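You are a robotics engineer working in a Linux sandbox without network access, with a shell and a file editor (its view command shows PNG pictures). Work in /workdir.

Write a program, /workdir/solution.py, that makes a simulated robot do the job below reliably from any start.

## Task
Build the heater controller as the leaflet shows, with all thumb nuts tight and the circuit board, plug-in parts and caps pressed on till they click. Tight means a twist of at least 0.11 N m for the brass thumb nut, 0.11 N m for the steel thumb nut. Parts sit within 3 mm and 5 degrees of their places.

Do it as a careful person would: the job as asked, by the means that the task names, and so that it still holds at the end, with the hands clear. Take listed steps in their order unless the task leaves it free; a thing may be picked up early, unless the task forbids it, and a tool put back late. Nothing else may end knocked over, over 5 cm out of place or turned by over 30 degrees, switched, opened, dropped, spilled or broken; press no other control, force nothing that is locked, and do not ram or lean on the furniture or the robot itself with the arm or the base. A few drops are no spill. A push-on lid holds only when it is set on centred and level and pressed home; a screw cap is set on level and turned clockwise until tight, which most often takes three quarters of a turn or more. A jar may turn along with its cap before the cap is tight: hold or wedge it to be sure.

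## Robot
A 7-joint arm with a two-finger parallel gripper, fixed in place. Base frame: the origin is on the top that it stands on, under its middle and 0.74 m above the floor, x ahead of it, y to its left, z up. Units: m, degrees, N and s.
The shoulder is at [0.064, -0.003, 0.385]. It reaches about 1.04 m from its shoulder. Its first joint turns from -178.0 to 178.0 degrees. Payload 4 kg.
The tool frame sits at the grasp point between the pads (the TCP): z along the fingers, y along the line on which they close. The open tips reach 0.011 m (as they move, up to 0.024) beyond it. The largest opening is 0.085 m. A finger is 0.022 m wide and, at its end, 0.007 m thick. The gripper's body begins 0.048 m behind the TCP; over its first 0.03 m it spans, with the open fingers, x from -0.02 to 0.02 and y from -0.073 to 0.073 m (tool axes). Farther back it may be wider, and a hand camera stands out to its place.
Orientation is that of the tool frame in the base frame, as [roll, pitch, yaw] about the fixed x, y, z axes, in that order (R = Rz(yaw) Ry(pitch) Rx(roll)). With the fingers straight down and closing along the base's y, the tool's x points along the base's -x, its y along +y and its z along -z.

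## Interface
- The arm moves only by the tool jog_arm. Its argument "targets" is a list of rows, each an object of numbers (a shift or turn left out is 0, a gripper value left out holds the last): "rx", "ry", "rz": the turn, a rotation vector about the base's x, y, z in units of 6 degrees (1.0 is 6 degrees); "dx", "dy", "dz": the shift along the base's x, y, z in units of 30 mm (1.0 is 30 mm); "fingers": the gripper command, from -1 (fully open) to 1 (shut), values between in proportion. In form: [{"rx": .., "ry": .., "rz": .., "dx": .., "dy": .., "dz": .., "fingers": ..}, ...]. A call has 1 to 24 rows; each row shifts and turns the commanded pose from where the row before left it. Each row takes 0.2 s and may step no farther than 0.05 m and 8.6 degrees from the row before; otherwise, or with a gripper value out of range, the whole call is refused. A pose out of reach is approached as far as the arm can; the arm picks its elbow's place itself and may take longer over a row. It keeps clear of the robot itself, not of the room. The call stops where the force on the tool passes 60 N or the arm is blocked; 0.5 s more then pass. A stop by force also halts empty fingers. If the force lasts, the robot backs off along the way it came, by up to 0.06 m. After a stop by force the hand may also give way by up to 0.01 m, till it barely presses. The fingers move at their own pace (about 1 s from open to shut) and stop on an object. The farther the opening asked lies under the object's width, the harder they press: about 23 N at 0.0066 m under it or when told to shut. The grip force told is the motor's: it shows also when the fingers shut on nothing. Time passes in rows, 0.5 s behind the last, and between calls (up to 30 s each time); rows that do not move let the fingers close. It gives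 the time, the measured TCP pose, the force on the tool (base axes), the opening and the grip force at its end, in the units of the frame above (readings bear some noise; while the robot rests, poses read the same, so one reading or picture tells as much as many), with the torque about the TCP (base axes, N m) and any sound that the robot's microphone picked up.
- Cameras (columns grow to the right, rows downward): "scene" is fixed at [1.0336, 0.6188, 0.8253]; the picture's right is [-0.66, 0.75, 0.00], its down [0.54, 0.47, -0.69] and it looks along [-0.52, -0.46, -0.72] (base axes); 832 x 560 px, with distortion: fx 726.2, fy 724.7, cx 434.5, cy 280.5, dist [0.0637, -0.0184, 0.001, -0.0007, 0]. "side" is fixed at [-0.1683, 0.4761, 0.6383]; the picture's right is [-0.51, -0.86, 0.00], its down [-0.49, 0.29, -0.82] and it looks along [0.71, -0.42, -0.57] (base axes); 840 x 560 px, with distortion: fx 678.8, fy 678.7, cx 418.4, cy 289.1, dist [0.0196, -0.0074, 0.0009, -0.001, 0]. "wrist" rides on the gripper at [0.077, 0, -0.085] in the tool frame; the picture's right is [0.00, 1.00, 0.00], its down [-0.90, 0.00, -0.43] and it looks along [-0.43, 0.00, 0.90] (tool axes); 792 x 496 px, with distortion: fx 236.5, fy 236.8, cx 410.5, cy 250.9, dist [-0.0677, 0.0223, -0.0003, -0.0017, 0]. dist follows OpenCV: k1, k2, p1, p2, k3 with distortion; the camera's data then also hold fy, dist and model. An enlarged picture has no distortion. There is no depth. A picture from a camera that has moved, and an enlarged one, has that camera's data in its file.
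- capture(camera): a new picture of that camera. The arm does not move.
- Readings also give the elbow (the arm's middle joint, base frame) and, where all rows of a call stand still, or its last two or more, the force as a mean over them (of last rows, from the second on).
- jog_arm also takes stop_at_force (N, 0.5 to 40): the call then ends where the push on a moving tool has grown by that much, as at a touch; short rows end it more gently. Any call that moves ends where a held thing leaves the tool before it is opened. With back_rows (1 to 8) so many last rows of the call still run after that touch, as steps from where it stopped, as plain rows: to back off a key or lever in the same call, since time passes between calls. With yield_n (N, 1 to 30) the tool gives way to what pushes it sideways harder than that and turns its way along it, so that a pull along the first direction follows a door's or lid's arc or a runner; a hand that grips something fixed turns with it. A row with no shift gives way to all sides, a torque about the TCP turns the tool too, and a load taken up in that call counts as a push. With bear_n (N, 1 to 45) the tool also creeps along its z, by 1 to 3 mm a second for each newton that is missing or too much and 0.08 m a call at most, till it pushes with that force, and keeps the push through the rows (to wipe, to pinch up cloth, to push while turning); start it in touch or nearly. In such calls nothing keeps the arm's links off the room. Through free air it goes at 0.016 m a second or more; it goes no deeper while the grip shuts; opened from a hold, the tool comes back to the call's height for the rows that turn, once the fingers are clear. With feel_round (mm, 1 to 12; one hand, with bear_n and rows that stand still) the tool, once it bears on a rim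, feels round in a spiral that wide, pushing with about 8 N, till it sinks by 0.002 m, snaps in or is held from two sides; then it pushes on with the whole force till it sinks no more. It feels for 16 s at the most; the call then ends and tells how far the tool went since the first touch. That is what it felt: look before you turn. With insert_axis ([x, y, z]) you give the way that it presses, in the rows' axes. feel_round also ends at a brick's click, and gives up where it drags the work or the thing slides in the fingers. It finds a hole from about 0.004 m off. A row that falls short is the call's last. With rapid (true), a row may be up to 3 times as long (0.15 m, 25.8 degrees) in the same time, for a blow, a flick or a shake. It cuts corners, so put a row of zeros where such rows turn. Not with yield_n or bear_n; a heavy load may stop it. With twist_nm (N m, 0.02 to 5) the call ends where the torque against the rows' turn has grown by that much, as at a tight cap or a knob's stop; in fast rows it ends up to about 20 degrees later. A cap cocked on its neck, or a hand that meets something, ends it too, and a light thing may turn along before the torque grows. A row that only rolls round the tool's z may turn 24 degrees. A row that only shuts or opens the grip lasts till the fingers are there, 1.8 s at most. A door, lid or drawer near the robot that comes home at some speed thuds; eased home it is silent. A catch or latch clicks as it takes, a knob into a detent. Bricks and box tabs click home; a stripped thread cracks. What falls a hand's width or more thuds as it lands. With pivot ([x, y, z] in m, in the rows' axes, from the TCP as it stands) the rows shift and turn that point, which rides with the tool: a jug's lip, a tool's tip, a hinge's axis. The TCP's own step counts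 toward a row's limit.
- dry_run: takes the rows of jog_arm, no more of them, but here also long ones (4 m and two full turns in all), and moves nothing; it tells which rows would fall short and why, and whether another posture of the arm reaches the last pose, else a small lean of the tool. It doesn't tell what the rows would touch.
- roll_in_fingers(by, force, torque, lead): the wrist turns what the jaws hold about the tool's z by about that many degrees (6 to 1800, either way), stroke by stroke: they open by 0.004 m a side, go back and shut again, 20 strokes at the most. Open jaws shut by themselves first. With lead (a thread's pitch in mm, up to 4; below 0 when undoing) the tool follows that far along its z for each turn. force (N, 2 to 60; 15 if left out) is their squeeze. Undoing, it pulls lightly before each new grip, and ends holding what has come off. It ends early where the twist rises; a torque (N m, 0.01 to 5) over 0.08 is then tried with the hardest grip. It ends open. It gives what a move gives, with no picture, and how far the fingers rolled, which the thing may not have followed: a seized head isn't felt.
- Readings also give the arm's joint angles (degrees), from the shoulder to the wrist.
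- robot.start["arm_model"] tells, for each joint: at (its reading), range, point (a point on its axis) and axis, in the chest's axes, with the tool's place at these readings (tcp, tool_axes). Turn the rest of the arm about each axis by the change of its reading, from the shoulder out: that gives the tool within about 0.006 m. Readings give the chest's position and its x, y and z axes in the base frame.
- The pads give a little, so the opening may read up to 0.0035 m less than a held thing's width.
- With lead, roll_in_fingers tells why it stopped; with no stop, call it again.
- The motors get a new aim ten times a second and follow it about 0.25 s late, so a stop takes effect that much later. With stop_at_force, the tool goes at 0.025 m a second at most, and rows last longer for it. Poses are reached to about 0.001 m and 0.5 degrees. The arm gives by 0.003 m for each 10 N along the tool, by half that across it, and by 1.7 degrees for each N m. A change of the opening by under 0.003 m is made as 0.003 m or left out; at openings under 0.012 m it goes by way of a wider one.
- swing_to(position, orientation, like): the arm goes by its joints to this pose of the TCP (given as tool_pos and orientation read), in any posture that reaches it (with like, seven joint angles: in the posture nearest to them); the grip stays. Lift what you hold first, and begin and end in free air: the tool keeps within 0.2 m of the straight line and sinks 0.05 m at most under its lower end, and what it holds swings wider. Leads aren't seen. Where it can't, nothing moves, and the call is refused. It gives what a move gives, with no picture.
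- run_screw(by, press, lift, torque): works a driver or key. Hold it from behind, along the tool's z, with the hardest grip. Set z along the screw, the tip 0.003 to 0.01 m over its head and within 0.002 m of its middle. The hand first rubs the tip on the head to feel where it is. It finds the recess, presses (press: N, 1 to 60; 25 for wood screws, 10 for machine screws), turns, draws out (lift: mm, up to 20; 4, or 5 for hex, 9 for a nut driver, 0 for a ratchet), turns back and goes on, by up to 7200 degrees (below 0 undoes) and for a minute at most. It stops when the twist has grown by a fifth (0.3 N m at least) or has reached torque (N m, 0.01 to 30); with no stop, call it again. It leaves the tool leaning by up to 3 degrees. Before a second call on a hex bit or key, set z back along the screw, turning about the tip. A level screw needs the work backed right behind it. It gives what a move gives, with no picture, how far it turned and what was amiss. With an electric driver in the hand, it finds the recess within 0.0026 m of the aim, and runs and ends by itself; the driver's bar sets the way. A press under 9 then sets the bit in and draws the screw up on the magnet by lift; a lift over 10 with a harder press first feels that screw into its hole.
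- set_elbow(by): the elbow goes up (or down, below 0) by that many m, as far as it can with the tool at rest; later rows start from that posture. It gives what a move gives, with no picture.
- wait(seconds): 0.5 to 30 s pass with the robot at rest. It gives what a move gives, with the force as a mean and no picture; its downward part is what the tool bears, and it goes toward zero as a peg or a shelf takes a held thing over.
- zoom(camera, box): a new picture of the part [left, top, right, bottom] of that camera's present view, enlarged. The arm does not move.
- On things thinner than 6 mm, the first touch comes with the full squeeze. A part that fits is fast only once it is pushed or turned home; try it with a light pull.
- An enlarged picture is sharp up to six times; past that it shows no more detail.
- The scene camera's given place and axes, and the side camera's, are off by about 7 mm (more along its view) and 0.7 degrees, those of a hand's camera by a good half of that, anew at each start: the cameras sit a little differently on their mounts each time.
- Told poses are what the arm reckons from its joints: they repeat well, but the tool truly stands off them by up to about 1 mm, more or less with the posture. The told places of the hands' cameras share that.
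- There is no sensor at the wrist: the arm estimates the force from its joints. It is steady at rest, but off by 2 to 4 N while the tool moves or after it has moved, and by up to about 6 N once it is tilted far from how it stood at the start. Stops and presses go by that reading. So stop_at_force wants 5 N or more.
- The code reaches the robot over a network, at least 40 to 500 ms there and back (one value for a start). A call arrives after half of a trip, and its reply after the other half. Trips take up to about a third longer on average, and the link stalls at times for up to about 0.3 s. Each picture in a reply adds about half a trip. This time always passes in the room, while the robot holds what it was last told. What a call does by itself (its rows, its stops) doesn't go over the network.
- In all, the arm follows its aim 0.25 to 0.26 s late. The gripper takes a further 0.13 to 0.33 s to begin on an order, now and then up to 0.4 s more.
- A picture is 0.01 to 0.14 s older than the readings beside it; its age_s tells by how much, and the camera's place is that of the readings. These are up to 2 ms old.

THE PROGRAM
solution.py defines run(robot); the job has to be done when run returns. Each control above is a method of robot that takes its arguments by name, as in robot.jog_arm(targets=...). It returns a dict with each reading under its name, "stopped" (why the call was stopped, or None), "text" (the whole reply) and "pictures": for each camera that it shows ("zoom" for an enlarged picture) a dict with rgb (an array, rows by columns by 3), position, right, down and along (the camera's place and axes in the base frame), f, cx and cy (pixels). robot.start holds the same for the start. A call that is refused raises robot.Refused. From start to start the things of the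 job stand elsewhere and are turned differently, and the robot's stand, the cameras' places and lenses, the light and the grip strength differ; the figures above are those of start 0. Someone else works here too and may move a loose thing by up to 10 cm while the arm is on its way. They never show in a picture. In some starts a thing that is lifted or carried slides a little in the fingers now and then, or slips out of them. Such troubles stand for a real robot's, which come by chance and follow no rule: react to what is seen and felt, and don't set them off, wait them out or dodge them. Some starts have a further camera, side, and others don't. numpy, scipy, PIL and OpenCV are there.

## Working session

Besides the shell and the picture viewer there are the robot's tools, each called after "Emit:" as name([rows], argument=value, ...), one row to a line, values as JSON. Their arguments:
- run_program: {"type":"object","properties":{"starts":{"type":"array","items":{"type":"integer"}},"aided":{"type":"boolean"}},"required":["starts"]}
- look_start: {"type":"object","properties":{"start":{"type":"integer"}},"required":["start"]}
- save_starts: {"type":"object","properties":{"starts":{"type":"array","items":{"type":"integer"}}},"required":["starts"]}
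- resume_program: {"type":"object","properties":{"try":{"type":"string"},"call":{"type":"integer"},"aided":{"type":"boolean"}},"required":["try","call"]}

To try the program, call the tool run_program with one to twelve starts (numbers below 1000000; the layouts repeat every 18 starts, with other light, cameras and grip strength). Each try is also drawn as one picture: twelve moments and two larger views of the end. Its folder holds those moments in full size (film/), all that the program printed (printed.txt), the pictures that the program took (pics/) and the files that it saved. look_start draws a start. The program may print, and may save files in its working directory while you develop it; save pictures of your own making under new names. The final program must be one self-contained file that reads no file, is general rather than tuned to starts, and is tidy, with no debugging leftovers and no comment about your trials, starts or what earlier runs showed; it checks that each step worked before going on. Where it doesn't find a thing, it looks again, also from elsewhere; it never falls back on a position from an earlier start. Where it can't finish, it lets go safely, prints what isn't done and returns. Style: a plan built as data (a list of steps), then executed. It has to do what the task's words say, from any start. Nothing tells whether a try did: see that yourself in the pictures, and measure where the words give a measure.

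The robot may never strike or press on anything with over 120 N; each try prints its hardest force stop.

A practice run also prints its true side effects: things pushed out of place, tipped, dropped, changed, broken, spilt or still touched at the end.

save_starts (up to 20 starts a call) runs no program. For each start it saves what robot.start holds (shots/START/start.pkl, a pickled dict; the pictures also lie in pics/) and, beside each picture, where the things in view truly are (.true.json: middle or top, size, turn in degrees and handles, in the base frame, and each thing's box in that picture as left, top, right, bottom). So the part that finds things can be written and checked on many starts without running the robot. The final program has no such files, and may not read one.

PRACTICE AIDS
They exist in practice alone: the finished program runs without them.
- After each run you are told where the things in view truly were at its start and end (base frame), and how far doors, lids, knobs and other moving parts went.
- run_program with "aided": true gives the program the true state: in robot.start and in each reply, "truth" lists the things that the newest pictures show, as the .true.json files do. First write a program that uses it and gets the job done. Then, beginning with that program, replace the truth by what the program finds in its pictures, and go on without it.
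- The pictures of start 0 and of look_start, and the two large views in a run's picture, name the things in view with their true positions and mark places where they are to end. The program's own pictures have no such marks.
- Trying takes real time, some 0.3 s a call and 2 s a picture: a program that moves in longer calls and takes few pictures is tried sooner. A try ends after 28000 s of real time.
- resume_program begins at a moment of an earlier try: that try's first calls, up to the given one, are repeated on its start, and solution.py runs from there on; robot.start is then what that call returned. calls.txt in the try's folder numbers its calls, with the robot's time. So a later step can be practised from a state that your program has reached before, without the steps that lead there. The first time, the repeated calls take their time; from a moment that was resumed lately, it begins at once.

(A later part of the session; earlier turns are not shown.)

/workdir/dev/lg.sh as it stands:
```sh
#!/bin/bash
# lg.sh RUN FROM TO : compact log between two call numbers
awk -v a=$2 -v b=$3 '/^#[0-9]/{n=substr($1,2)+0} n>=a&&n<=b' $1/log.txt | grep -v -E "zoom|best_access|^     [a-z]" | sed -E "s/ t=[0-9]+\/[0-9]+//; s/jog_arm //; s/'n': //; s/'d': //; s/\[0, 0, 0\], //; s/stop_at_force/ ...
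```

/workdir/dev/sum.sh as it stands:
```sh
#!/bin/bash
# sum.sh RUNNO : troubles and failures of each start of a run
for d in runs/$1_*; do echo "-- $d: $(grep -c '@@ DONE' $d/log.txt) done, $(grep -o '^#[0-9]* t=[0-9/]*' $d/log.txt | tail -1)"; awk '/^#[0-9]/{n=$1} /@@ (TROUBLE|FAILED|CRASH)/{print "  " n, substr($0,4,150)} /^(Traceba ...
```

Emit:
run_program(starts=[1,7,8,9,10,12,13,14,16,17])

```text
start 1: the program ran to its end; ended at 2777 s after 1091 calls; force stops 0; side effects: none; picture: runs/017_start1/film.png
truly, at the start (base frame, m): gold heat sink middle [0.883, 0.118, 0.017], turned 99.0 degrees; white relay middle [0.791, 0.113, 0.021], turned -40.0 degrees; silver socket panel middle [0.337, -0.101, 0.036], turned -180.0 degrees; black mains panel middle [0.337, -0.159, 0.036], turned -180.0 degrees; teal vent panel middle [0.357, 0.006, 0.036], turned -180.0 degrees; teal vent panel middle [0.317, -0.047, 0.036], turned -180.0 degrees; black controller lid middle [0.81, -0.095, 0.027], turned -180.0 degrees; brass thumb nut middle [0.333, 0.148, 0.008], turned -154.0 degrees; brass thumb nut middle [0.466, 0.08, 0.017], turned 163.0 degrees; green circuit board middle [0.372, 0.08, 0.024], turned -180.0 degrees; red fuse middle [0.691, 0.008, 0.018], turned 79.0 degrees; blue timer module middle [0.575, 0.125, 0.018], turned -16.0 degrees; yellow capacitor middle [0.732, 0.045, 0.018], turned -161.0 degrees; purple sensor module middle [0.598, 0.047, 0.018], turned 161.0 degrees; steel thumb nut middle [0.52, 0.046, 0.017], turned -178.0 degrees; steel thumb nut middle [0.265, 0.026, 0.017], turned 35.0 degrees
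truly, at the end (base frame, m): gold heat sink middle [0.623, -0.06, 0.024], turned -180.0 degrees; white relay middle [0.623, -0.059, 0.04], turned 180.0 degrees; silver socket panel middle [0.573, 0.003, 0.043], turned 180.0 degrees; black mains panel middle [0.572, -0.122, 0.043], turned 180.0 degrees; teal vent panel middle [0.663, -0.06, 0.043], turned -90.0 degrees; teal vent panel middle [0.482, -0.06, 0.043], turned -90.0 degrees; black controller lid middle [0.573, -0.06, 0.076], turned 180.0 degrees; brass thumb nut middle [0.622, -0.084, 0.056], turned -28.0 degrees; brass thumb nut middle [0.622, -0.036, 0.056], turned 126.0 degrees; green circuit board middle [0.542, -0.08, 0.031], turned 180.0 degrees; red fuse middle [0.574, -0.08, 0.042], turned 0.0 degrees; blue timer module middle [0.553, -0.08, 0.042], turned 180.0 degrees; yellow capacitor middle [0.532, -0.08, 0.042], turned -180.0 degrees; purple sensor module middle [0.511, -0.079, 0.042], turned 180.0 degrees; steel thumb nut middle [0.662, -0.001, 0.076], turned -54.0 degrees; steel thumb nut middle [0.483, -0.118, 0.076], turned 20.0 degrees
seated 18 troubles 0

start 7: the program ran to its end; ended at 2964 s after 1158 calls; force stops 0; side effects: none; picture: runs/017_start7/film.png
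truly, at the start (base frame, m): gold heat sink middle [0.861, 0.235, 0.017], turned -125.0 degrees; white relay middle [0.747, 0.215, 0.021], turned -180.0 degrees; silver socket panel middle [0.287, 0.049, 0.036], turned -180.0 degrees; black mains panel middle [0.287, -0.009, 0.036], turned -180.0 degrees; teal vent panel middle [0.307, 0.156, 0.036], turned -180.0 degrees; teal vent panel middle [0.267, 0.103, 0.036], turned -180.0 degrees; black controller lid middle [0.76, 0.055, 0.027], turned -180.0 degrees; brass thumb nut middle [0.196, 0.299, 0.006], turned 68.0 degrees; brass thumb nut middle [0.445, 0.213, 0.017], turned 158.0 degrees; green circuit board middle [0.322, 0.23, 0.024], turned -180.0 degrees; red fuse middle [0.676, 0.157, 0.018], turned -123.0 degrees; blue timer module middle [0.627, 0.285, 0.018], turned 103.0 degrees; yellow capacitor middle [0.494, 0.182, 0.018], turned -8.0 degrees; purple sensor module middle [0.892, 0.155, 0.01], turned 0.0 degrees; steel thumb nut middle [0.5, 0.281, 0.017], turned -179.0 degrees; steel thumb nut middle [0.197, 0.16, 0.017], turned 126.0 degrees
truly, at the end (base frame, m): gold heat sink middle [0.573, 0.091, 0.024], turned -180.0 degrees; white relay middle [0.573, 0.091, 0.04], turned 0.0 degrees; silver socket panel middle [0.522, 0.153, 0.043], turned -180.0 degrees; black mains panel middle [0.523, 0.029, 0.043], turned -180.0 degrees; teal vent panel middle [0.613, 0.091, 0.043], turned -90.0 degrees; teal vent panel middle [0.433, 0.09, 0.043], turned -90.0 degrees; black controller lid middle [0.522, 0.091, 0.076], turned -180.0 degrees; brass thumb nut middle [0.572, 0.115, 0.056], turned 36.0 degrees; brass thumb nut middle [0.573, 0.067, 0.056], turned -17.0 degrees; green circuit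 board middle [0.493, 0.07, 0.031], turned -180.0 degrees; red fuse middle [0.524, 0.071, 0.042], turned 0.0 degrees; blue timer module middle [0.503, 0.07, 0.042], turned 0.0 degrees; yellow capacitor middle [0.482, 0.07, 0.042], turned -179.0 degrees; purple sensor module middle [0.461, 0.07, 0.042], turned 1.0 degrees; steel thumb nut middle [0.434, 0.031, 0.076], turned 126.0 degrees; steel thumb nut middle [0.611, 0.15, 0.076], turned -62.0 degrees
seated 18 troubles 2

start 8: the program ran to its end; ended at 2544 s after 1009 calls; force stops 0; side effects: none; picture: runs/017_start8/film.png
truly, at the start (base frame, m): gold heat sink middle [0.872, 0.214, 0.017], turned 171.0 degrees; white relay middle [0.716, 0.129, 0.021], turned 52.0 degrees; silver socket panel middle [0.287, -0.001, 0.036], turned 180.0 degrees; black mains panel middle [0.287, -0.059, 0.036], turned 180.0 degrees; teal vent panel middle [0.307, 0.106, 0.036], turned 180.0 degrees; teal vent panel middle [0.267, 0.053, 0.036], turned 180.0 degrees; black controller lid middle [0.76, 0.005, 0.027], turned 180.0 degrees; brass thumb nut middle [0.399, 0.231, 0.017], turned 142.0 degrees; brass thumb nut middle [0.184, 0.233, 0.017], turned -32.0 degrees; green circuit board middle [0.322, 0.18, 0.024], turned 180.0 degrees; red fuse middle [0.536, 0.231, 0.018], turned 0.0 degrees; blue timer module middle [0.693, 0.218, 0.018], turned 151.0 degrees; yellow capacitor middle [0.61, 0.127, 0.018], turned -177.0 degrees; purple sensor module middle [0.55, 0.194, 0.018], turned -77.0 degrees; steel thumb nut middle [0.153, 0.19, 0.008], turned -81.0 degrees; steel thumb nut middle [0.247, 0.253, 0.008], turned 175.0 degrees
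truly, at the end (base frame, m): gold heat sink middle [0.573, 0.041, 0.024], turned 180.0 degrees; white relay middle [0.573, 0.04, 0.04], turned 0.0 degrees; silver socket panel middle [0.522, 0.103, 0.043], turned 180.0 degrees; black mains panel middle [0.42, -0.047, 0.033], turned 170.0 degrees; teal vent panel middle [0.307, 0.105, 0.036], turned 180.0 degrees; teal vent panel middle [0.267, 0.052, 0.036], turned 180.0 degrees; black controller lid middle [0.76, 0.005, 0.027], turned 180.0 degrees; brass thumb nut middle [0.572, 0.016, 0.056], turned -44.0 degrees; brass thumb nut middle [0.572, 0.064, 0.056], turned -77.0 degrees; green circuit board middle [0.492, 0.02, 0.031], turned 180.0 degrees; red fuse middle [0.524, 0.02, 0.042], turned 179.0 degrees; blue timer module middle [0.503, 0.02, 0.042], turned 180.0 degrees; yellow capacitor middle [0.482, 0.02, 0.042], turned -180.0 degrees; purple sensor module middle [0.461, 0.02, 0.042], turned 0.0 degrees; steel thumb nut middle [0.153, 0.19, 0.008], turned -81.0 degrees; steel thumb nut middle [0.247, 0.253, 0.008], turned 175.0 degrees
seated 10 troubles 7

start 9: the program ran to its end; ended at 2647 s after 1062 calls; force stops 0; side effects: none; picture: runs/017_start9/film.png
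truly, at the start (base frame, m): gold heat sink middle [0.658, -0.633, 0.017], turned -180.0 degrees; white relay middle [0.599, -0.515, 0.021], turned -32.0 degrees; silver socket panel middle [0.131, -0.345, 0.036], turned 135.0 degrees; black mains panel middle [0.091, -0.386, 0.036], turned 135.0 degrees; teal vent panel middle [0.221, -0.284, 0.036], turned 135.0 degrees; teal vent panel middle [0.156, -0.293, 0.036], turned 135.0 degrees; black controller lid middle [0.47, -0.675, 0.027], turned 135.0 degrees; brass thumb nut middle [0.014, -0.306, 0.017], turned 117.0 degrees; brass thumb nut middle [0.036, -0.246, 0.008], turned 44.0 degrees; green circuit board middle [0.284, -0.242, 0.024], turned 135.0 degrees; red fuse middle [0.526, -0.534, 0.018], turned -144.0 degrees; blue timer module middle [0.379, -0.339, 0.018], turned -75.0 degrees; yellow capacitor middle [0.466, -0.466, 0.018], turned -16.0 degrees; purple sensor module middle [0.572, -0.427, 0.007], turned 85.0 degrees; steel thumb nut middle [0.348, -0.376, 0.017], turned -164.0 degrees; steel thumb nut middle [0.273, -0.124, 0.008], turned 130.0 degrees
truly, at the end (base frame, m): gold heat sink middle [0.362, -0.517, 0.024], turned 135.0 degrees; white relay middle [0.362, -0.518, 0.04], turned -45.0 degrees; silver socket panel middle [0.371, -0.438, 0.043], turned 135.0 degrees; black mains panel middle [0.283, -0.526, 0.043], turned 135.0 degrees; teal vent panel middle [0.391, -0.546, 0.043], turned -135.0 degrees; teal vent panel middle [0.263, -0.418, 0.043], turned 45.0 degrees; black controller lid middle [0.327, -0.483, 0.076], turned 135.0 degrees; brass thumb nut middle [0.379, -0.5, 0.056], turned -42.0 degrees; brass thumb nut middle [0.345, -0.534, 0.056], turned 159.0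 degrees; green circuit board middle [0.291, -0.475, 0.031], turned 135.0 degrees; red fuse middle [0.314, -0.497, 0.042], turned -45.0 degrees; blue timer module middle [0.299, -0.482, 0.042], turned 135.0 degrees; yellow capacitor middle [0.284, -0.468, 0.042], turned 135.0 degrees; purple sensor module middle [0.269, -0.453, 0.042], turned -45.0 degrees; steel thumb nut middle [0.431, -0.503, 0.076], turned 32.0 degrees; steel thumb nut middle [0.222, -0.461, 0.076], turned 126.0 degrees
seated 18 troubles 0

start 10: the program ran to its end; ended at 3017 s after 1135 calls; force stops 0; side effects: none; picture: runs/017_start10/film.png
truly, at the start (base frame, m): gold heat sink middle [0.801, -0.372, 0.017], turned -90.0 degrees; white relay middle [0.674, -0.354, 0.021], turned -174.0 degrees; silver socket panel middle [0.273, -0.133, 0.036], turned 135.0 degrees; black mains panel middle [0.232, -0.174, 0.036], turned 135.0 degrees; teal vent panel middle [0.363, -0.071, 0.036], turned 135.0 degrees; teal vent panel middle [0.297, -0.081, 0.036], turned 135.0 degrees; black controller lid middle [0.612, -0.463, 0.027], turned 135.0 degrees; brass thumb nut middle [0.507, -0.166, 0.017], turned 9.0 degrees; brass thumb nut middle [0.51, -0.019, 0.008], turned -43.0 degrees; green circuit board middle [0.426, -0.03, 0.024], turned 135.0 degrees; red fuse middle [0.714, -0.296, 0.018], turned 129.0 degrees; blue timer module middle [0.602, -0.271, 0.018], turned -145.0 degrees; yellow capacitor middle [0.628, -0.307, 0.018], turned -125.0 degrees; purple sensor module middle [0.574, -0.195, 0.018], turned -25.0 degrees; steel thumb nut middle [0.196, -0.204, 0.017], turned -84.0 degrees; steel thumb nut middle [0.26, 0.003, 0.017], turned 90.0 degrees
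truly, at the end (base frame, m): gold heat sink middle [0.505, -0.306, 0.024], turned -45.0 degrees; white relay middle [0.504, -0.305, 0.04], turned -45.0 degrees; silver socket panel middle [0.513, -0.226, 0.043], turned 135.0 degrees; black mains panel middle [0.425, -0.314, 0.043], turned 135.0 degrees; teal vent panel middle [0.532, -0.334, 0.043], turned -135.0 degrees; teal vent panel middle [0.405, -0.207, 0.043], turned 45.0 degrees; black controller lid middle [0.468, -0.27, 0.076], turned 135.0 degrees; brass thumb nut middle [0.521, -0.288, 0.056], turned -126.0 degrees; brass thumb nut middle [0.487, -0.322, 0.056], turned 31.0 degrees; green circuit board middle [0.433, -0.263, 0.031], turned 135.0 degrees; red fuse middle [0.456, -0.285, 0.042], turned 135.0 degrees; blue timer module middle [0.441, -0.27, 0.042], turned 136.0 degrees; yellow capacitor middle [0.426, -0.256, 0.042], turned -45.0 degrees; purple sensor module middle [0.411, -0.241, 0.042], turned 135.0 degrees; steel thumb nut middle [0.364, -0.249, 0.076], turned 54.0 degrees; steel thumb nut middle [0.573, -0.291, 0.076], turned -160.0 degrees
seated 18 troubles 3

start 12: the program ran to its end; ended at 2859 s after 1405 calls; force stops 0; side effects: none; picture: runs/017_start12/film.png
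truly, at the start (base frame, m): gold heat sink middle [0.847, 0.295, 0.017], turned 55.0 degrees; white relay middle [0.753, 0.233, 0.021], turned -10.0 degrees; silver socket panel middle [0.287, 0.099, 0.036], turned -180.0 degrees; black mains panel middle [0.287, 0.041, 0.036], turned -180.0 degrees; teal vent panel middle [0.307, 0.206, 0.036], turned -180.0 degrees; teal vent panel middle [0.267, 0.153, 0.036], turned -180.0 degrees; black controller lid middle [0.76, 0.105, 0.027], turned -180.0 degrees; brass thumb nut middle [0.396, 0.2, 0.017], turned 137.0 degrees; brass thumb nut middle [0.251, 0.24, 0.017], turned 126.0 degrees; green circuit board middle [0.322, 0.28, 0.024], turned -180.0 degrees; red fuse middle [0.563, 0.244, 0.018], turned 113.0 degrees; blue timer module middle [0.713, 0.323, 0.018], turned -98.0 degrees; yellow capacitor middle [0.665, 0.328, 0.018], turned -14.0 degrees; purple sensor module middle [0.48, 0.257, 0.018], turned -105.0 degrees; steel thumb nut middle [0.552, 0.303, 0.017], turned 32.0 degrees; steel thumb nut middle [0.37, 0.15, 0.017], turned -158.0 degrees
truly, at the end (base frame, m): gold heat sink middle [0.573, 0.14, 0.024], turned 0.0 degrees; white relay middle [0.573, 0.14, 0.04], turned -180.0 degrees; silver socket panel middle [0.522, 0.203, 0.043], turned 180.0 degrees; black mains panel middle [0.523, 0.078, 0.043], turned -180.0 degrees; teal vent panel middle [0.613, 0.141, 0.043], turned -90.0 degrees; teal vent panel middle [0.433, 0.14, 0.043], turned -90.0 degrees; black controller lid middle [0.523, 0.14, 0.076], turned -180.0 degrees; brass thumb nut middle [0.573, 0.116, 0.056], turned 8.0 degrees; brass thumb nut middle [0.572, 0.164, 0.056], turned 157.0 degrees; green circuit board middle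 [0.493, 0.12, 0.031], turned -180.0 degrees; red fuse middle [0.524, 0.12, 0.042], turned -180.0 degrees; blue timer module middle [0.504, 0.12, 0.042], turned 0.0 degrees; yellow capacitor middle [0.482, 0.12, 0.042], turned 0.0 degrees; purple sensor module middle [0.462, 0.12, 0.042], turned 0.0 degrees; steel thumb nut middle [0.532, 0.286, 0.028], turned 97.0 degrees; steel thumb nut middle [0.37, 0.15, 0.017], turned -158.0 degrees
seated 14 troubles 7

start 13: the program ran to its end; ended at 3194 s after 1115 calls; force stops 0; side effects: none; picture: runs/017_start13/film.png
truly, at the start (base frame, m): gold heat sink middle [0.864, 0.281, 0.017], turned 57.0 degrees; white relay middle [0.668, 0.226, 0.021], turned -92.0 degrees; silver socket panel middle [0.287, 0.099, 0.036], turned -180.0 degrees; black mains panel middle [0.287, 0.041, 0.036], turned -180.0 degrees; teal vent panel middle [0.307, 0.206, 0.036], turned -180.0 degrees; teal vent panel middle [0.267, 0.153, 0.036], turned -180.0 degrees; black controller lid middle [0.76, 0.105, 0.027], turned -180.0 degrees; brass thumb nut middle [0.148, 0.139, 0.008], turned -100.0 degrees; brass thumb nut middle [0.204, 0.2, 0.017], turned -91.0 degrees; green circuit board middle [0.322, 0.28, 0.024], turned -180.0 degrees; red fuse middle [0.507, 0.296, 0.018], turned 101.0 degrees; blue timer module middle [0.652, 0.352, 0.007], turned 81.0 degrees; yellow capacitor middle [0.556, 0.32, 0.018], turned -166.0 degrees; purple sensor module middle [0.715, 0.316, 0.018], turned 90.0 degrees; steel thumb nut middle [0.429, 0.242, 0.017], turned -60.0 degrees; steel thumb nut middle [0.271, -0.006, 0.017], turned -132.0 degrees
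truly, at the end (base frame, m): gold heat sink middle [0.572, 0.141, 0.024], turned 0.0 degrees; white relay middle [0.573, 0.141, 0.04], turned 0.0 degrees; silver socket panel middle [0.523, 0.203, 0.043], turned -180.0 degrees; black mains panel middle [0.523, 0.078, 0.043], turned -180.0 degrees; teal vent panel middle [0.613, 0.14, 0.043], turned -90.0 degrees; teal vent panel middle [0.433, 0.14, 0.043], turned -90.0 degrees; black controller lid middle [0.523, 0.14, 0.076], turned 180.0 degrees; brass thumb nut middle [0.573, 0.116, 0.056], turned 172.0 degrees; brass thumb nut middle [0.573, 0.164, 0.056], turned 25.0 degrees; green circuit board middle [0.493, 0.12, 0.031], turned -180.0 degrees; red fuse middle [0.524, 0.12, 0.042], turned 0.0 degrees; blue timer module middle [0.503, 0.12, 0.042], turned -179.0 degrees; yellow capacitor middle [0.482, 0.12, 0.042], turned 0.0 degrees; purple sensor module middle [0.461, 0.12, 0.042], turned -180.0 degrees; steel thumb nut middle [0.612, 0.199, 0.076], turned 85.0 degrees; steel thumb nut middle [0.434, 0.081, 0.076], turned 85.0 degrees
seated 18 troubles 1

start 14: the program ran to its end; ended at 3162 s after 1172 calls; force stops 0; side effects: none; picture: runs/017_start14/film.png
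truly, at the start (base frame, m): gold heat sink middle [0.802, -0.435, 0.017], turned 52.0 degrees; white relay middle [0.67, -0.346, 0.021], turned -89.0 degrees; silver socket panel middle [0.273, -0.133, 0.036], turned 135.0 degrees; black mains panel middle [0.232, -0.174, 0.036], turned 135.0 degrees; teal vent panel middle [0.363, -0.071, 0.036], turned 135.0 degrees; teal vent panel middle [0.297, -0.081, 0.036], turned 135.0 degrees; black controller lid middle [0.612, -0.463, 0.027], turned 135.0 degrees; brass thumb nut middle [0.279, 0.014, 0.017], turned 47.0 degrees; brass thumb nut middle [0.367, 0.015, 0.017], turned 28.0 degrees; green circuit board middle [0.426, -0.03, 0.024], turned 135.0 degrees; red fuse middle [0.604, -0.149, 0.018], turned 177.0 degrees; blue timer module middle [0.435, -0.121, 0.018], turned 46.0 degrees; yellow capacitor middle [0.611, -0.301, 0.018], turned -69.0 degrees; purple sensor module middle [0.488, -0.069, 0.018], turned -115.0 degrees; steel thumb nut middle [0.533, -0.086, 0.017], turned 85.0 degrees; steel thumb nut middle [0.4, -0.156, 0.017], turned 10.0 degrees
truly, at the end (base frame, m): gold heat sink middle [0.504, -0.305, 0.024], turned 135.0 degrees; white relay middle [0.504, -0.305, 0.04], turned 135.0 degrees; silver socket panel middle [0.513, -0.226, 0.043], turned 135.0 degrees; black mains panel middle [0.424, -0.314, 0.043], turned 135.0 degrees; teal vent panel middle [0.533, -0.333, 0.043], turned -135.0 degrees; teal vent panel middle [0.405, -0.207, 0.043], turned 45.0 degrees; black controller lid middle [0.468, -0.27, 0.076], turned 135.0 degrees; brass thumb nut middle [0.487, -0.322, 0.056], turned -2.0 degrees; brass thumb nut middle [0.521, -0.288, 0.056], turned -149.0 degrees; green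 circuit board middle [0.433, -0.263, 0.031], turned 135.0 degrees; red fuse middle [0.455, -0.285, 0.042], turned -45.0 degrees; blue timer module middle [0.441, -0.27, 0.042], turned -45.0 degrees; yellow capacitor middle [0.426, -0.256, 0.042], turned 136.0 degrees; purple sensor module middle [0.411, -0.241, 0.042], turned 135.0 degrees; steel thumb nut middle [0.364, -0.249, 0.076], turned -155.0 degrees; steel thumb nut middle [0.573, -0.291, 0.076], turned 45.0 degrees
seated 18 troubles 4

start 16: the program ran to its end; ended at 2828 s after 1014 calls; force stops 0; side effects: none; picture: runs/017_start16/film.png
truly, at the start (base frame, m): gold heat sink middle [0.924, 0.136, 0.017], turned 127.0 degrees; white relay middle [0.823, 0.155, 0.021], turned 114.0 degrees; silver socket panel middle [0.337, -0.001, 0.036], turned -180.0 degrees; black mains panel middle [0.337, -0.059, 0.036], turned -180.0 degrees; teal vent panel middle [0.357, 0.106, 0.036], turned -180.0 degrees; teal vent panel middle [0.317, 0.053, 0.036], turned -180.0 degrees; black controller lid middle [0.81, 0.005, 0.027], turned -180.0 degrees; brass thumb nut middle [0.507, 0.168, 0.017], turned 157.0 degrees; brass thumb nut middle [0.239, 0.253, 0.008], turned 4.0 degrees; green circuit board middle [0.372, 0.18, 0.024], turned -180.0 degrees; red fuse middle [0.408, 0.049, 0.018], turned 14.0 degrees; blue timer module middle [0.665, 0.225, 0.018], turned 4.0 degrees; yellow capacitor middle [0.278, 0.12, 0.018], turned 116.0 degrees; purple sensor module middle [0.67, 0.142, 0.018], turned 74.0 degrees; steel thumb nut middle [0.233, -0.033, 0.017], turned -24.0 degrees; steel thumb nut middle [0.556, 0.147, 0.017], turned 77.0 degrees
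truly, at the end (base frame, m): gold heat sink middle [0.623, 0.04, 0.024], turned 180.0 degrees; white relay middle [0.623, 0.041, 0.04], turned 0.0 degrees; silver socket panel middle [0.573, 0.103, 0.043], turned 180.0 degrees; black mains panel middle [0.573, -0.022, 0.043], turned -180.0 degrees; teal vent panel middle [0.663, 0.04, 0.043], turned 90.0 degrees; teal vent panel middle [0.483, 0.04, 0.043], turned 90.0 degrees; black controller lid middle [0.573, 0.041, 0.076], turned -180.0 degrees; brass thumb nut middle [0.623, 0.064, 0.056], turned -58.0 degrees; brass thumb nut middle [0.623, 0.016, 0.056], turned 30.0 degrees; green circuit board middle [0.543, 0.02, 0.031], turned -180.0 degrees; red fuse middle [0.574, 0.02, 0.042], turned 180.0 degrees; blue timer module middle [0.553, 0.02, 0.042], turned 0.0 degrees; yellow capacitor middle [0.532, 0.02, 0.042], turned -180.0 degrees; purple sensor module middle [0.511, 0.02, 0.042], turned -180.0 degrees; steel thumb nut middle [0.484, -0.019, 0.076], turned 31.0 degrees; steel thumb nut middle [0.662, 0.099, 0.076], turned 38.0 degrees
seated 18 troubles 0

start 17: the program ran to its end; ended at 2487 s after 1046 calls; force stops 0; side effects: none; picture: runs/017_start17/film.png
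truly, at the start (base frame, m): gold heat sink middle [0.846, 0.147, 0.017], turned 166.0 degrees; white relay middle [0.754, 0.1, 0.021], turned 135.0 degrees; silver socket panel middle [0.337, -0.051, 0.036], turned -180.0 degrees; black mains panel middle [0.337, -0.109, 0.036], turned -180.0 degrees; teal vent panel middle [0.357, 0.056, 0.036], turned -180.0 degrees; teal vent panel middle [0.317, 0.003, 0.036], turned -180.0 degrees; black controller lid middle [0.81, -0.045, 0.027], turned -180.0 degrees; brass thumb nut middle [0.451, -0.013, 0.017], turned 93.0 degrees; brass thumb nut middle [0.45, 0.049, 0.017], turned -68.0 degrees; green circuit board middle [0.372, 0.13, 0.024], turned -180.0 degrees; red fuse middle [0.284, 0.156, 0.018], turned -83.0 degrees; blue timer module middle [0.704, 0.173, 0.018], turned 158.0 degrees; yellow capacitor middle [0.497, 0.084, 0.018], turned -76.0 degrees; purple sensor module middle [0.636, 0.08, 0.018], turned -28.0 degrees; steel thumb nut middle [0.584, 0.089, 0.017], turned -112.0 degrees; steel thumb nut middle [0.321, -0.142, 0.017], turned -73.0 degrees
truly, at the end (base frame, m): gold heat sink middle [0.623, -0.011, 0.024], turned 0.0 degrees; white relay middle [0.623, -0.011, 0.04], turned 0.0 degrees; silver socket panel middle [0.573, 0.052, 0.043], turned 180.0 degrees; black mains panel middle [0.572, -0.073, 0.043], turned 180.0 degrees; teal vent panel middle [0.663, -0.011, 0.043], turned -90.0 degrees; teal vent panel middle [0.482, -0.01, 0.043], turned 90.0 degrees; black controller lid middle [0.572, -0.011, 0.076], turned 180.0 degrees; brass thumb nut middle [0.622, 0.013, 0.056], turned -155.0 degrees; brass thumb nut middle [0.622, -0.035, 0.056], turned 53.0 degrees; green circuit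 board middle [0.542, -0.03, 0.031], turned 180.0 degrees; red fuse middle [0.574, -0.031, 0.042], turned 180.0 degrees; blue timer module middle [0.553, -0.03, 0.042], turned 180.0 degrees; yellow capacitor middle [0.532, -0.03, 0.042], turned -180.0 degrees; purple sensor module middle [0.511, -0.03, 0.042], turned 180.0 degrees; steel thumb nut middle [0.661, 0.048, 0.076], turned 159.0 degrees; steel thumb nut middle [0.483, -0.069, 0.076], turned 129.0 degrees
seated 18 troubles 3
```

```bash
cd /workdir; dev/sum.sh 017 | cut -c1-160; ls runs/017_start1 | grep -v pkl; ls runs/017_start1/film
```

```text
-- runs/017_start1: 18 done, #1091 t=2776/2038
-- runs/017_start10: 18 done, #1135 t=3017/2044
  #231 TROUBLE circuit board the circuit board has slipped out
  #848 TROUBLE lid the lid has slipped out
  #909 TROUBLE steel nut the steel nut has slipped out
-- runs/017_start12: 14 done, #1405 t=2859/1840
  #485 TROUBLE purple plug the purple plug is no longer where it was
  #826 TROUBLE steel nut the arm was stopped on its way (the held thing left the tool; the commanded pose is now the measured one)
  #947 TROUBLE steel nut the steel nut was not found
  #1047 TROUBLE steel nut the steel nut was not found
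  #1162 TROUBLE steel nut there is no way to take the steel nut
  #1295 TROUBLE steel nut the steel nut was not found
  #1403 TROUBLE steel nut the steel nut was not found
  #1404 FAILED steel nut None 491s
-- runs/017_start13: 18 done, #1115 t=3194/2102
  #193 TROUBLE brass nut there is no clear way for the arm
-- runs/017_start14: 18 done, #1172 t=3162/2141
  #625 TROUBLE purple plug the purple plug won't come upright
  #904 TROUBLE steel nut the steel nut has slipped out
  #1002 TROUBLE steel nut the steel nut does not sit right
  #1031 TROUBLE steel nut the steel nut has slipped out
-- runs/017_start16: 18 done, #1014 t=2827/1935
-- runs/017_start17: 18 done, #1046 t=2487/1859
  #377 TROUBLE blue plug the blue plug has slipped out
  #899 TROUBLE steel nut there is no clear way for the arm
  #914 TROUBLE steel nut there is no clear way for the arm
-- runs/017_start7: 18 done, #1158 t=2964/2060
  #97 TROUBLE relay the relay is no longer where it was
  #509 TROUBLE blue plug the blue plug won't come upright
-- runs/017_start8: 10 done, #1009 t=2544/1618
  #425 TROUBLE blue plug the blue plug has slipped out
  #733 TROUBLE black panel the arm was stopped on its way (the held thing left the tool; the commanded pose is now the measured one)
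  #799 TROUBLE black panel the black panel was not found
  #851 TROUBLE black panel the black panel was not found
  #903 TROUBLE black panel the black panel was not found
  #955 TROUBLE black panel the black panel was not found
  #1007 TROUBLE black panel the black panel was not found
  #1008 FAILED black panel None 345s
-- runs/017_start9: 18 done, #1062 t=2647/1906
calls.txt
film
film.png
log.txt
pics
printed.txt
solution.py
00_0s.png
01_62s.png
02_127s.png
03_181s.png
04_272s.png
05_537s.png
06_947s.png
07_1319s.png
08_1713s.png
09_2006s.png
10_2376s.png
11_2777s.png
```

View /workdir/runs/017_start1/film.png

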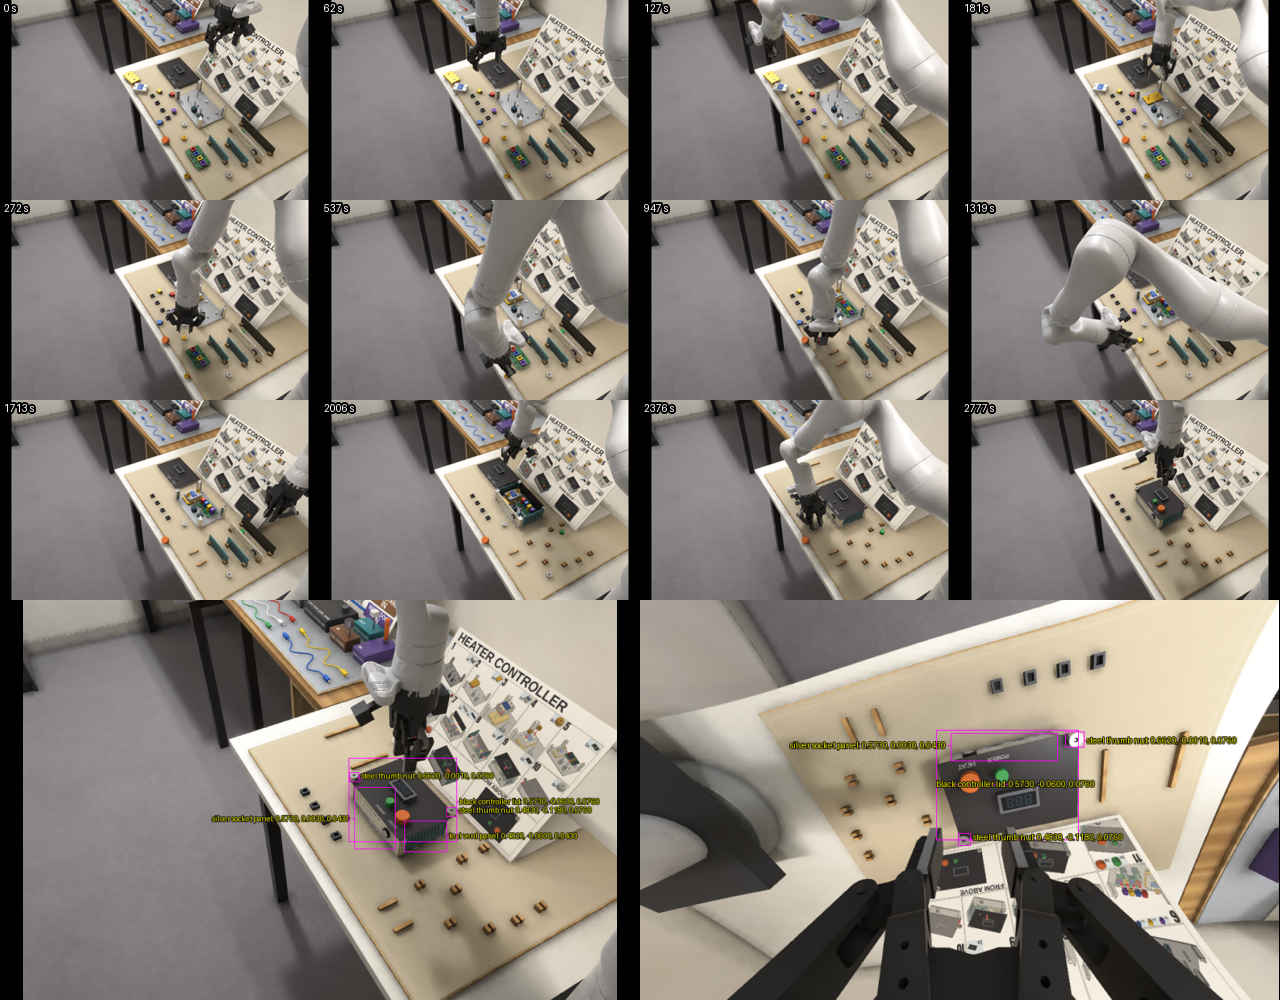

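```bash
cd /workdir; dev/lg.sh runs/017_start8 722 760 170 | head -60; echo ......; dev/lg.sh runs/017_start12 812 870 170 | head -70
```

```text
#722 {1, w: 14.8} -> [-230.1 -94.6 137.2] F=[0.0, -1.8, -0.3] w=15.1
#723 swing_to {err: 0.8} -> [-221.6 -105.0 106.6] F=[-1.1, -1.7, -0.2] w=15.1
#724 {2, [0.0, 0.0, -20.0]} -> [-221.7 -104.5 85.4] F=[-1.1, -1.5, 0.4] w=15.1
   fit[take] body 0.78 moved [-0.44 0.10 0.04 | 0.07 0.15 -0.09] at [-235.37 -97.57 -6.80 | 4.76 0.06 -0.01]
#726 {3, [-6.18, 1.82, -22.14]} -> [-227.4 -103.1 63.7] F=[-1.1, -1.5, 0.9] w=15.1
#727 {saf: 12, 5, [-5.71, 1.77, -21.17]} -> [-234.1 -101.1 42.4] F=[-1.5, -1.0, -0.7] w=15.1
#728 {1, w: 0.0} -> [-233.6 -101.7 42.6] F=[-1.5, -2.7, -0.7] w=2.9
== take black panel 6s
#729 {saf: 9, 19, [0.0, 0.0, 92.11]} -> [-233.1 -101.5 133.7] F=[-2.0, -2.3, -1.4] w=2.9
== see_held black panel 4s 0.60 [10.90 0.01 49.00 | 179.77 14.94 -0.01]
#733 swing_to {err: 18.7} -> [-86.2 -89.9 135.5] F=[-0.6, -1.2, -1.2] w=0.0 the held thing left the tool
@@ PRINT Trouble: the arm was stopped on its way (the held thing left the tool; the commanded pose is now the measured one).
@@ TROUBLE black panel the arm was stopped on its way (the held thing left the tool; the commanded pose is now the measured one)
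#734 {2, [0.0, 0.0, 30.0]} -> [-87.5 -90.4 165.3] F=[-1.3, -1.2, 0.3] w=0.0
#735 {1, w: 85.0} -> [-87.1 -90.0 164.8] F=[-1.2, -1.3, 0.1] w=85.0
#736 swing_to {err: 0.9} -> [-62.9 -90.5 111.6] F=[-1.6, -1.0, 0.1] w=85.0
#738 swing_to {err: 1.1} -> [-100.3 -65.8 111.1] F=[-1.1, -0.7, -0.7] w=85.0
   fit[inspect] black panel 0.07 moved [0.01 -0.31 -0.09 | 0.38 -1.24 0.33] at [-91.53 -91.52 -29.65 | 8.07 -1.05 0.48]
== inspect black panel 6s False [-91.53 -91.52 -29.65 | 8.07 -1.05 0.48] lean 8
#740 {1, w: 85.0} -> [-100.3 -65.7 111.1] F=[-1.1, -0.7, -0.7] w=85.0
#741 swing_to {err: 0.8} -> [-136.3 -81.2 233.3] F=[-0.9, 0.1, -1.0] w=85.0
#743 {1, w: 85.0} -> [-136.5 -81.2 233.1] F=[-1.0, 0.1, -1.0] w=85.0
#744 swing_to {err: 0.4} -> [10.0 -103.5 133.9] F=[-2.2, -0.7, 0.3] w=85.0
#746 swing_to {err: 3.0} -> [-34.3 -106.4 134.3] F=[-1.0, -1.4, -1.1] w=85.0
   fit[inspect] black panel 0.27 moved [0.47 -0.55 0.09 | -0.72 0.58 -0.16] at [-10.53 -116.60 -6.20 | -5.85 0.67 -0.25]
== inspect black panel 6s False [-10.53 -116.60 -6.20 | -5.85 0.67 -0.25] lean 6
#748 {1, w: 85.0} -> [-34.3 -106.4 134.3] F=[-1.0, -1.4, -1.1] w=85.0
#749 swing_to {err: 0.3} -> [-136.2 69.4 188.3] F=[-1.8, -0.7, -0.2] w=85.0
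#750 swing_to {err: 1.1} -> [-291.3 141.9 237.9] F=[-0.5, -0.8, 0.7] w=85.0
#752 swing_to {err: 0.3} -> [-144.7 110.5 232.9] F=[0.3, 0.3, 0.1] w=85.0
#754 swing_to {err: 1.0} -> [53.3 117.4 232.1] F=[-2.3, -0.7, 0.4] w=85.0
#756 swing_to {err: 0.5} -> [193.5 107.4 212.3] F=[-2.0, -0.6, -1.1] w=85.0
#758 swing_to {err: 0.7} -> [191.4 -64.4 212.6] F=[0.8, 1.1, 1.1] w=85.0
#760 swing_to {err: 0.5} -> [50.8 -65.9 232.9] F=[0.3, -0.4, -1.5] w=85.0
......
   fit[follow_chassis] body 0.69 moved [-0.08 0.03 -0.01 | 0.00 0.00 0.01] at [0.47 0.11 -0.09 | 0.01 0.00 0.12]
   fit[sighted] body 0.44 moved [0.11 0.36 0.18 | -0.00 -0.00 0.04] at [0.58 0.47 0.09 | 0.01 0.00 0.15]
== check lid 10s True 0.82 [0.67 -0.62 50.66 | -0.09 0.02 0.19]
@@ DONE lid [1.14 -0.51 50.57 | -0.08 0.02 0.31] 57s
#### STATE 812 begin steel nut
#813 {1, w: 85.0} -> [-26.5 28.2 198.4] F=[-0.7, 2.2, 1.2] w=84.8
#814 swing_to {err: 1.4} -> [39.3 159.6 83.9] F=[-1.7, 2.4, 1.7] w=84.8
#816 swing_to {err: 2.9} -> [28.2 172.1 84.2] F=[0.4, 2.0, 2.2] w=84.8
   fit[inspect] steel nut 0.89 moved [0.17 0.68 0.37 | 0.37 0.26 -0.71] at [29.78 162.74 -5.93 | -1.23 1.43 -0.47]
== inspect steel nut 7s True [29.88 162.75 -5.92 | -1.20 0.77 -6.47] lean 1
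== best_grasp steel nut 1s cost 16.8 tilt 0 w 18.0 open 25.0 gcost 7.5 [-0.00 0.00 28.21 | 180.00 0.00 30.00]
#818 {1, w: 25.0} -> [28.0 172.1 84.1] F=[0.2, 1.9, 2.1] w=25.2
#819 swing_to {err: 0.4} -> [31.8 164.4 67.2] F=[-0.1, 2.5, 1.1] w=25.2
   fit[take] body 0.84 moved [-0.01 0.05 0.01 | 0.06 0.05 -0.05] at [29.88 162.80 -5.91 | -1.15 0.82 -6.52]
#821 {3, [-0.31, -0.45, -22.98]} -> [31.2 163.8 43.9] F=[-0.8, 2.7, 1.9] w=25.2
#822 {saf: 12, 5, [-0.35, -0.41, -21.99]} -> [30.1 163.3 22.5] F=[-0.7, 3.1, 2.5] w=25.2
#823 {1, w: 0.0} -> [30.2 163.4 22.5] F=[-1.0, 3.1, 2.5] w=17.6
== take steel nut 5s
#824 {saf: 9, 19, [0.0, 0.0, 91.13]} -> [30.5 163.1 113.9] F=[-0.8, 2.7, 0.7] w=17.6
== see_held steel nut 1s 0.75 [-0.17 -0.04 28.53 | 179.96 -0.09 30.00]
#826 swing_to {err: 102.4} -> [47.8 137.7 118.6] F=[-1.6, 2.1, 2.8] w=0.0 the held thing left the tool {heard: thud}
@@ PRINT Trouble: the arm was stopped on its way (the held thing left the tool; the commanded pose is now the measured one).
@@ TROUBLE steel nut the arm was stopped on its way (the held thing left the tool; the commanded pose is now the measured one)
#827 {2, [0.0, 0.0, 30.0]} -> [47.3 137.9 148.5] F=[-0.9, 2.4, 1.7] w=0.0
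#828 {1, w: 85.0} -> [47.2 137.9 148.1] F=[-0.9, 2.3, 1.3] w=85.2
#829 swing_to {err: 2.7} -> [46.1 127.5 84.5] F=[-1.2, 2.4, 1.7] w=85.2
#831 swing_to {err: 1.3} -> [40.3 144.2 83.9] F=[-1.1, 2.8, 1.3] w=85.2
   fit[inspect] steel nut 0.29 moved [1.47 -0.96 -1.56 | -11.15 -2.94 -1.35] at [48.68 136.32 -7.82 | -11.68 3.15 24.22]
== inspect steel nut 9s False [54.70 145.02 -8.49 | -0.59 0.09 -3.42] lean 1
#833 {1, w: 85.0} -> [40.3 144.2 84.0] F=[-0.8, 2.7, 1.4] w=85.2
#834 swing_to {err: 0.3} -> [9.7 114.8 240.2] F=[-0.7, 2.4, 1.1] w=85.2
#836 {1, w: 85.0} -> [9.8 114.8 240.0] F=[-0.5, 2.5, 1.1] w=85.2
#837 swing_to {err: 1.0} -> [-110.0 227.6 76.3] F=[-0.2, 2.7, 1.1] w=85.2
#839 swing_to {err: 2.8} -> [-124.2 237.7 77.3] F=[-0.3, 2.2, 1.3] w=85.2
   fit[inspect] steel nut 0.20 moved [0.22 0.74 1.86 | 0.06 0.38 2.77] at [-119.69 222.91 -6.23 | 7.46 84.36 100.48]
== inspect steel nut 6s False [-123.67 241.18 -9.82 | -67.28 33.64 -158.88] lean 71
#841 {1, w: 85.0} -> [-124.2 237.6 77.1] F=[-0.1, 2.4, 1.2] w=85.2
#842 swing_to {err: 0.9} -> [18.4 253.5 71.9] F=[-2.4, 3.9, 1.3] w=85.2
#843 swing_to {err: 1.6} -> [136.9 219.5 75.0] F=[-0.8, 2.5, 2.2] w=85.2
#845 swing_to {err: 2.5} -> [128.8 236.9 74.9] F=[-1.1, 2.0, 0.8] w=85.2
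   fit[inspect] steel nut 0.17 moved [0.27 0.97 1.29 | 18.59 0.22 -2.45] at [130.92 234.79 -7.33 | -178.87 63.48 87.94]
== inspect steel nut 8s False [115.60 242.19 -10.45 | 62.17 -20.71 10.39] lean 64
#847 {1, w: 85.0} -> [128.8 236.9 74.9] F=[-1.2, 2.3, 0.7] w=85.2
#848 swing_to {err: 0.4} -> [-16.4 273.1 68.3] F=[-0.6, 3.1, 0.6] w=85.2
#849 swing_to {err: 0.5} -> [-179.7 229.0 75.5] F=[-0.8, 1.3, 0.9] w=85.2
#851 swing_to {err: 2.8} -> [-195.0 236.5 75.5] F=[-0.1, 2.6, 1.3] w=85.2
   fit[inspect] steel nut 0.22 moved [0.05 0.17 -0.92 | 4.90 0.79 -0.93] at [-189.94 234.16 -8.68 | -178.56 76.77 91.78]
== inspect steel nut 8s False [-200.33 225.60 -8.72 | -127.12 -73.98 37.49] lean 100
#853 {1, w: 85.0} -> [-195.0 236.5 75.5] F=[-0.1, 2.6, 1.1] w=85.2
#854 swing_to {err: 0.4} -> [-321.0 91.3 240.1] F=[-0.2, 3.3, 0.6] w=85.2
#856 swing_to {err: 0.5} -> [-134.5 101.7 239.4] F=[-0.1, 1.9, 2.4] w=85.2
#858 swing_to {err: 1.0} -> [60.9 108.6 239.1] F=[-1.4, 2.5, 0.8] w=85.2
#860 swing_to {err: 0.3} -> [200.0 92.5 219.6] F=[-0.3, 3.2, 1.0] w=85.2
#862 swing_to {err: 0.5} -> [194.1 -82.4 219.7] F=[0.6, 2.1, 1.5] w=85.2
#864 swing_to {err: 0.8} -> [55.2 -77.2 239.8] F=[0.1, 3.5, 1.7] w=85.2
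#866 swing_to {err: 1.3} -> [-143.3 -80.5 239.7] F=[-0.4, 3.4, 1.4] w=85.2
#868 swing_to {err: 0.9} -> [-280.7 -63.5 242.6] F=[-1.8, 2.6, 1.4] w=85.2
#870 {1, w: 85.0} -> [-280.2 -63.8 242.6] F=[-1.3, 2.6, 1.4] w=85.2
== inspect steel nut RAISED NoWay there is no clear way for the arm
```

```bash
cd /workdir; cat dev/show.py dev/lib.py dev/ov.py; python3 - <<'E'
from PIL import Image
a=Image.open('runs/017_start8/film.png'); b=Image.open('runs/017_start12/film.png')
o=Image.new('RGB',(1280,800)); o.paste(a.crop((0,600,1280,1000)),(0,0)); o.paste(b.crop((0,600,1280,1000)),(0,400)); o.save('/tmp/o.png')
E
```

```text
import sys; sys.path.insert(0,'/workdir/dev')
from lib import *
# show.py RUN ncols scale calls...
R=runviews('runs/'+sys.argv[1]); nc=int(sys.argv[2]); sc=float(sys.argv[3]); L=[]
for k in map(int,sys.argv[4:]):
    k=min(R,key=lambda j:abs(j-k)); im=cv2.resize(cv2.imread(R[k][0]),(int(792*sc),int(496*sc)),interpolation=cv2.INTER_AREA); cv2.putText(im,str(k),(3,14),0,0.5,(0,0,255),1); L.append(im)
while len(L)%nc: L.append(L[0]*0)
cv2.imwrite('/tmp/o.png',np.vstack([np.hstack(L[i:i+nc]) for i in range(0,len(L),nc)]))
import glob, pickle, sys, json, time
for f in sorted(glob.glob('/workdir/src/*.py')): exec(compile(open(f).read(),f,'exec'))
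def _truth(s):
    out=[]
    for c in ('scene','side','wrist'):
        try: T=json.load(open(f'/workdir/shots/{s}/pics/000_{c}.true.json'))['things']
        except FileNotFoundError: continue
        for t in T:
            if not any(t['name']==o['name'] and t['centre']==o['centre'] for o in out): out.append(t)
    return out
def matpose(s):
    lid=[t for t in _truth(s) if 'lid' in t['name']][0]; a=round(wrapped(lid['yaw']-180)/45)*45
    return shift(*lid['centre'][:2])@turn('z',a)@shift(-0.76,0.045)
def true_chassis(s): return matpose(s)@shift(0.522,-0.010,0.0177)
def start(s): return pickle.load(open(f'/workdir/shots/{s}/start.pkl','rb'))
def overlay(view,bodies,others=(),k=1):
    im=cv2.resize(view.rgb[:,:,::-1],None,fx=k,fy=k)
    for b in bodies:
        p,uv,n=view.edges(b,others)
        if not len(p): continue
        d,g=view.nearest_edges(uv,n,3)
        for (a,c),e,gg in zip(uv,d,g): cv2.circle(im,(int(round(k*(a+.5)-.5)),int(round(k*(c+.5)-.5))),1,(0,255,0) if gg and abs(e)<1.2 else (0,0,255),-1)
    return im
import os
def runviews(d,mount=None):
    ps=sorted((f for f in glob.glob(d+'/pics/*.png') if not os.path.basename(f).startswith('000_')),key=lambda f:int(os.path.basename(f).split('_')[0]))
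    vs=sorted(glob.glob(d+'/v[0-9]*.pkl')); out={}
    assert len(ps)>=len(vs),(len(ps),len(vs))
    for a,b in zip(ps[len(ps)-len(vs):],vs): out[int(os.path.basename(b)[1:5])]=(a,b)
    return out
def loadview(ab,mount=None):
    p=pickle.load(open(ab[1],'rb')); p['rgb']=cv2.imread(ab[0])[:,:,::-1]; w=min(p['width'] or 0,OPEN)
    if p.get('outlook') is not None: return View(p).placed(p['outlook'],p['tool'],w)
    return View(p).on_hand(p['mount'] if mount is None else mount,w)
SURV={0:'runs/006_start0',**{s:f'runs/007_start{s}' for s in (1,2,3,4,7,8,9,10,11,13,14,15)}}
def survey(s):
    ch,m=pickle.load(open(SURV[s]+'/cal.pkl','rb')); return ch,m,[loadview(x,m) for x in list(runviews(SURV[s]).values())[6:14]]
import sys; sys.path.insert(0,'/workdir/dev')
from lib import *
# ov.py RUN ncols scale calls... : pictures with the last logged pose of the part drawn in
import re,warnings; warnings.simplefilter('ignore')
d='runs/'+sys.argv[1]; R=runviews(d); nc=int(sys.argv[2]); sc=float(sys.argv[3]); out=[]
st=pickle.load(open(sorted(glob.glob(d+'/s[0-9]*.pkl'))[0],'rb')); bench=st.get('bench',st['chassis'])
L=open(d+'/log.txt').read().split('\n')
for k in map(int,sys.argv[4:]):
    k=min(R,key=lambda j:abs(j-k)); v=loadview(R[k]); i=next(i for i,l in enumerate(L) if l.startswith(f'#{k} '))
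    l=next(l for l in L[i:] if re.match(r'== (inspect|see_held|check) ',l) and '[' in l); m=re.match(r'== (\w+) (.*?) \d+s .*?\[(.*?)\]',l)
    at=[float(x) for x in m.group(3).replace('|',' ').split()]; p=frame(np.array(at[:3])*MM,Rotation.from_euler('xyz',at[3:],degrees=True).as_matrix())
    held=m.group(1)=='see_held'; im=overlay(v,[Body(KINDS[m.group(2)].shape,p if held else bench@p,held)],k=1)
    im=cv2.resize(im,None,fx=sc,fy=sc,interpolation=cv2.INTER_AREA); cv2.putText(im,f'{k} {m.group(1)}',(3,14),0,0.5,(0,0,255),1); out.append(im)
while len(out)%nc: out.append(out[0]*0)
cv2.imwrite('/tmp/o.png',np.vstack([np.hstack(out[i:i+nc]) for i in range(0,len(out),nc)]))
```

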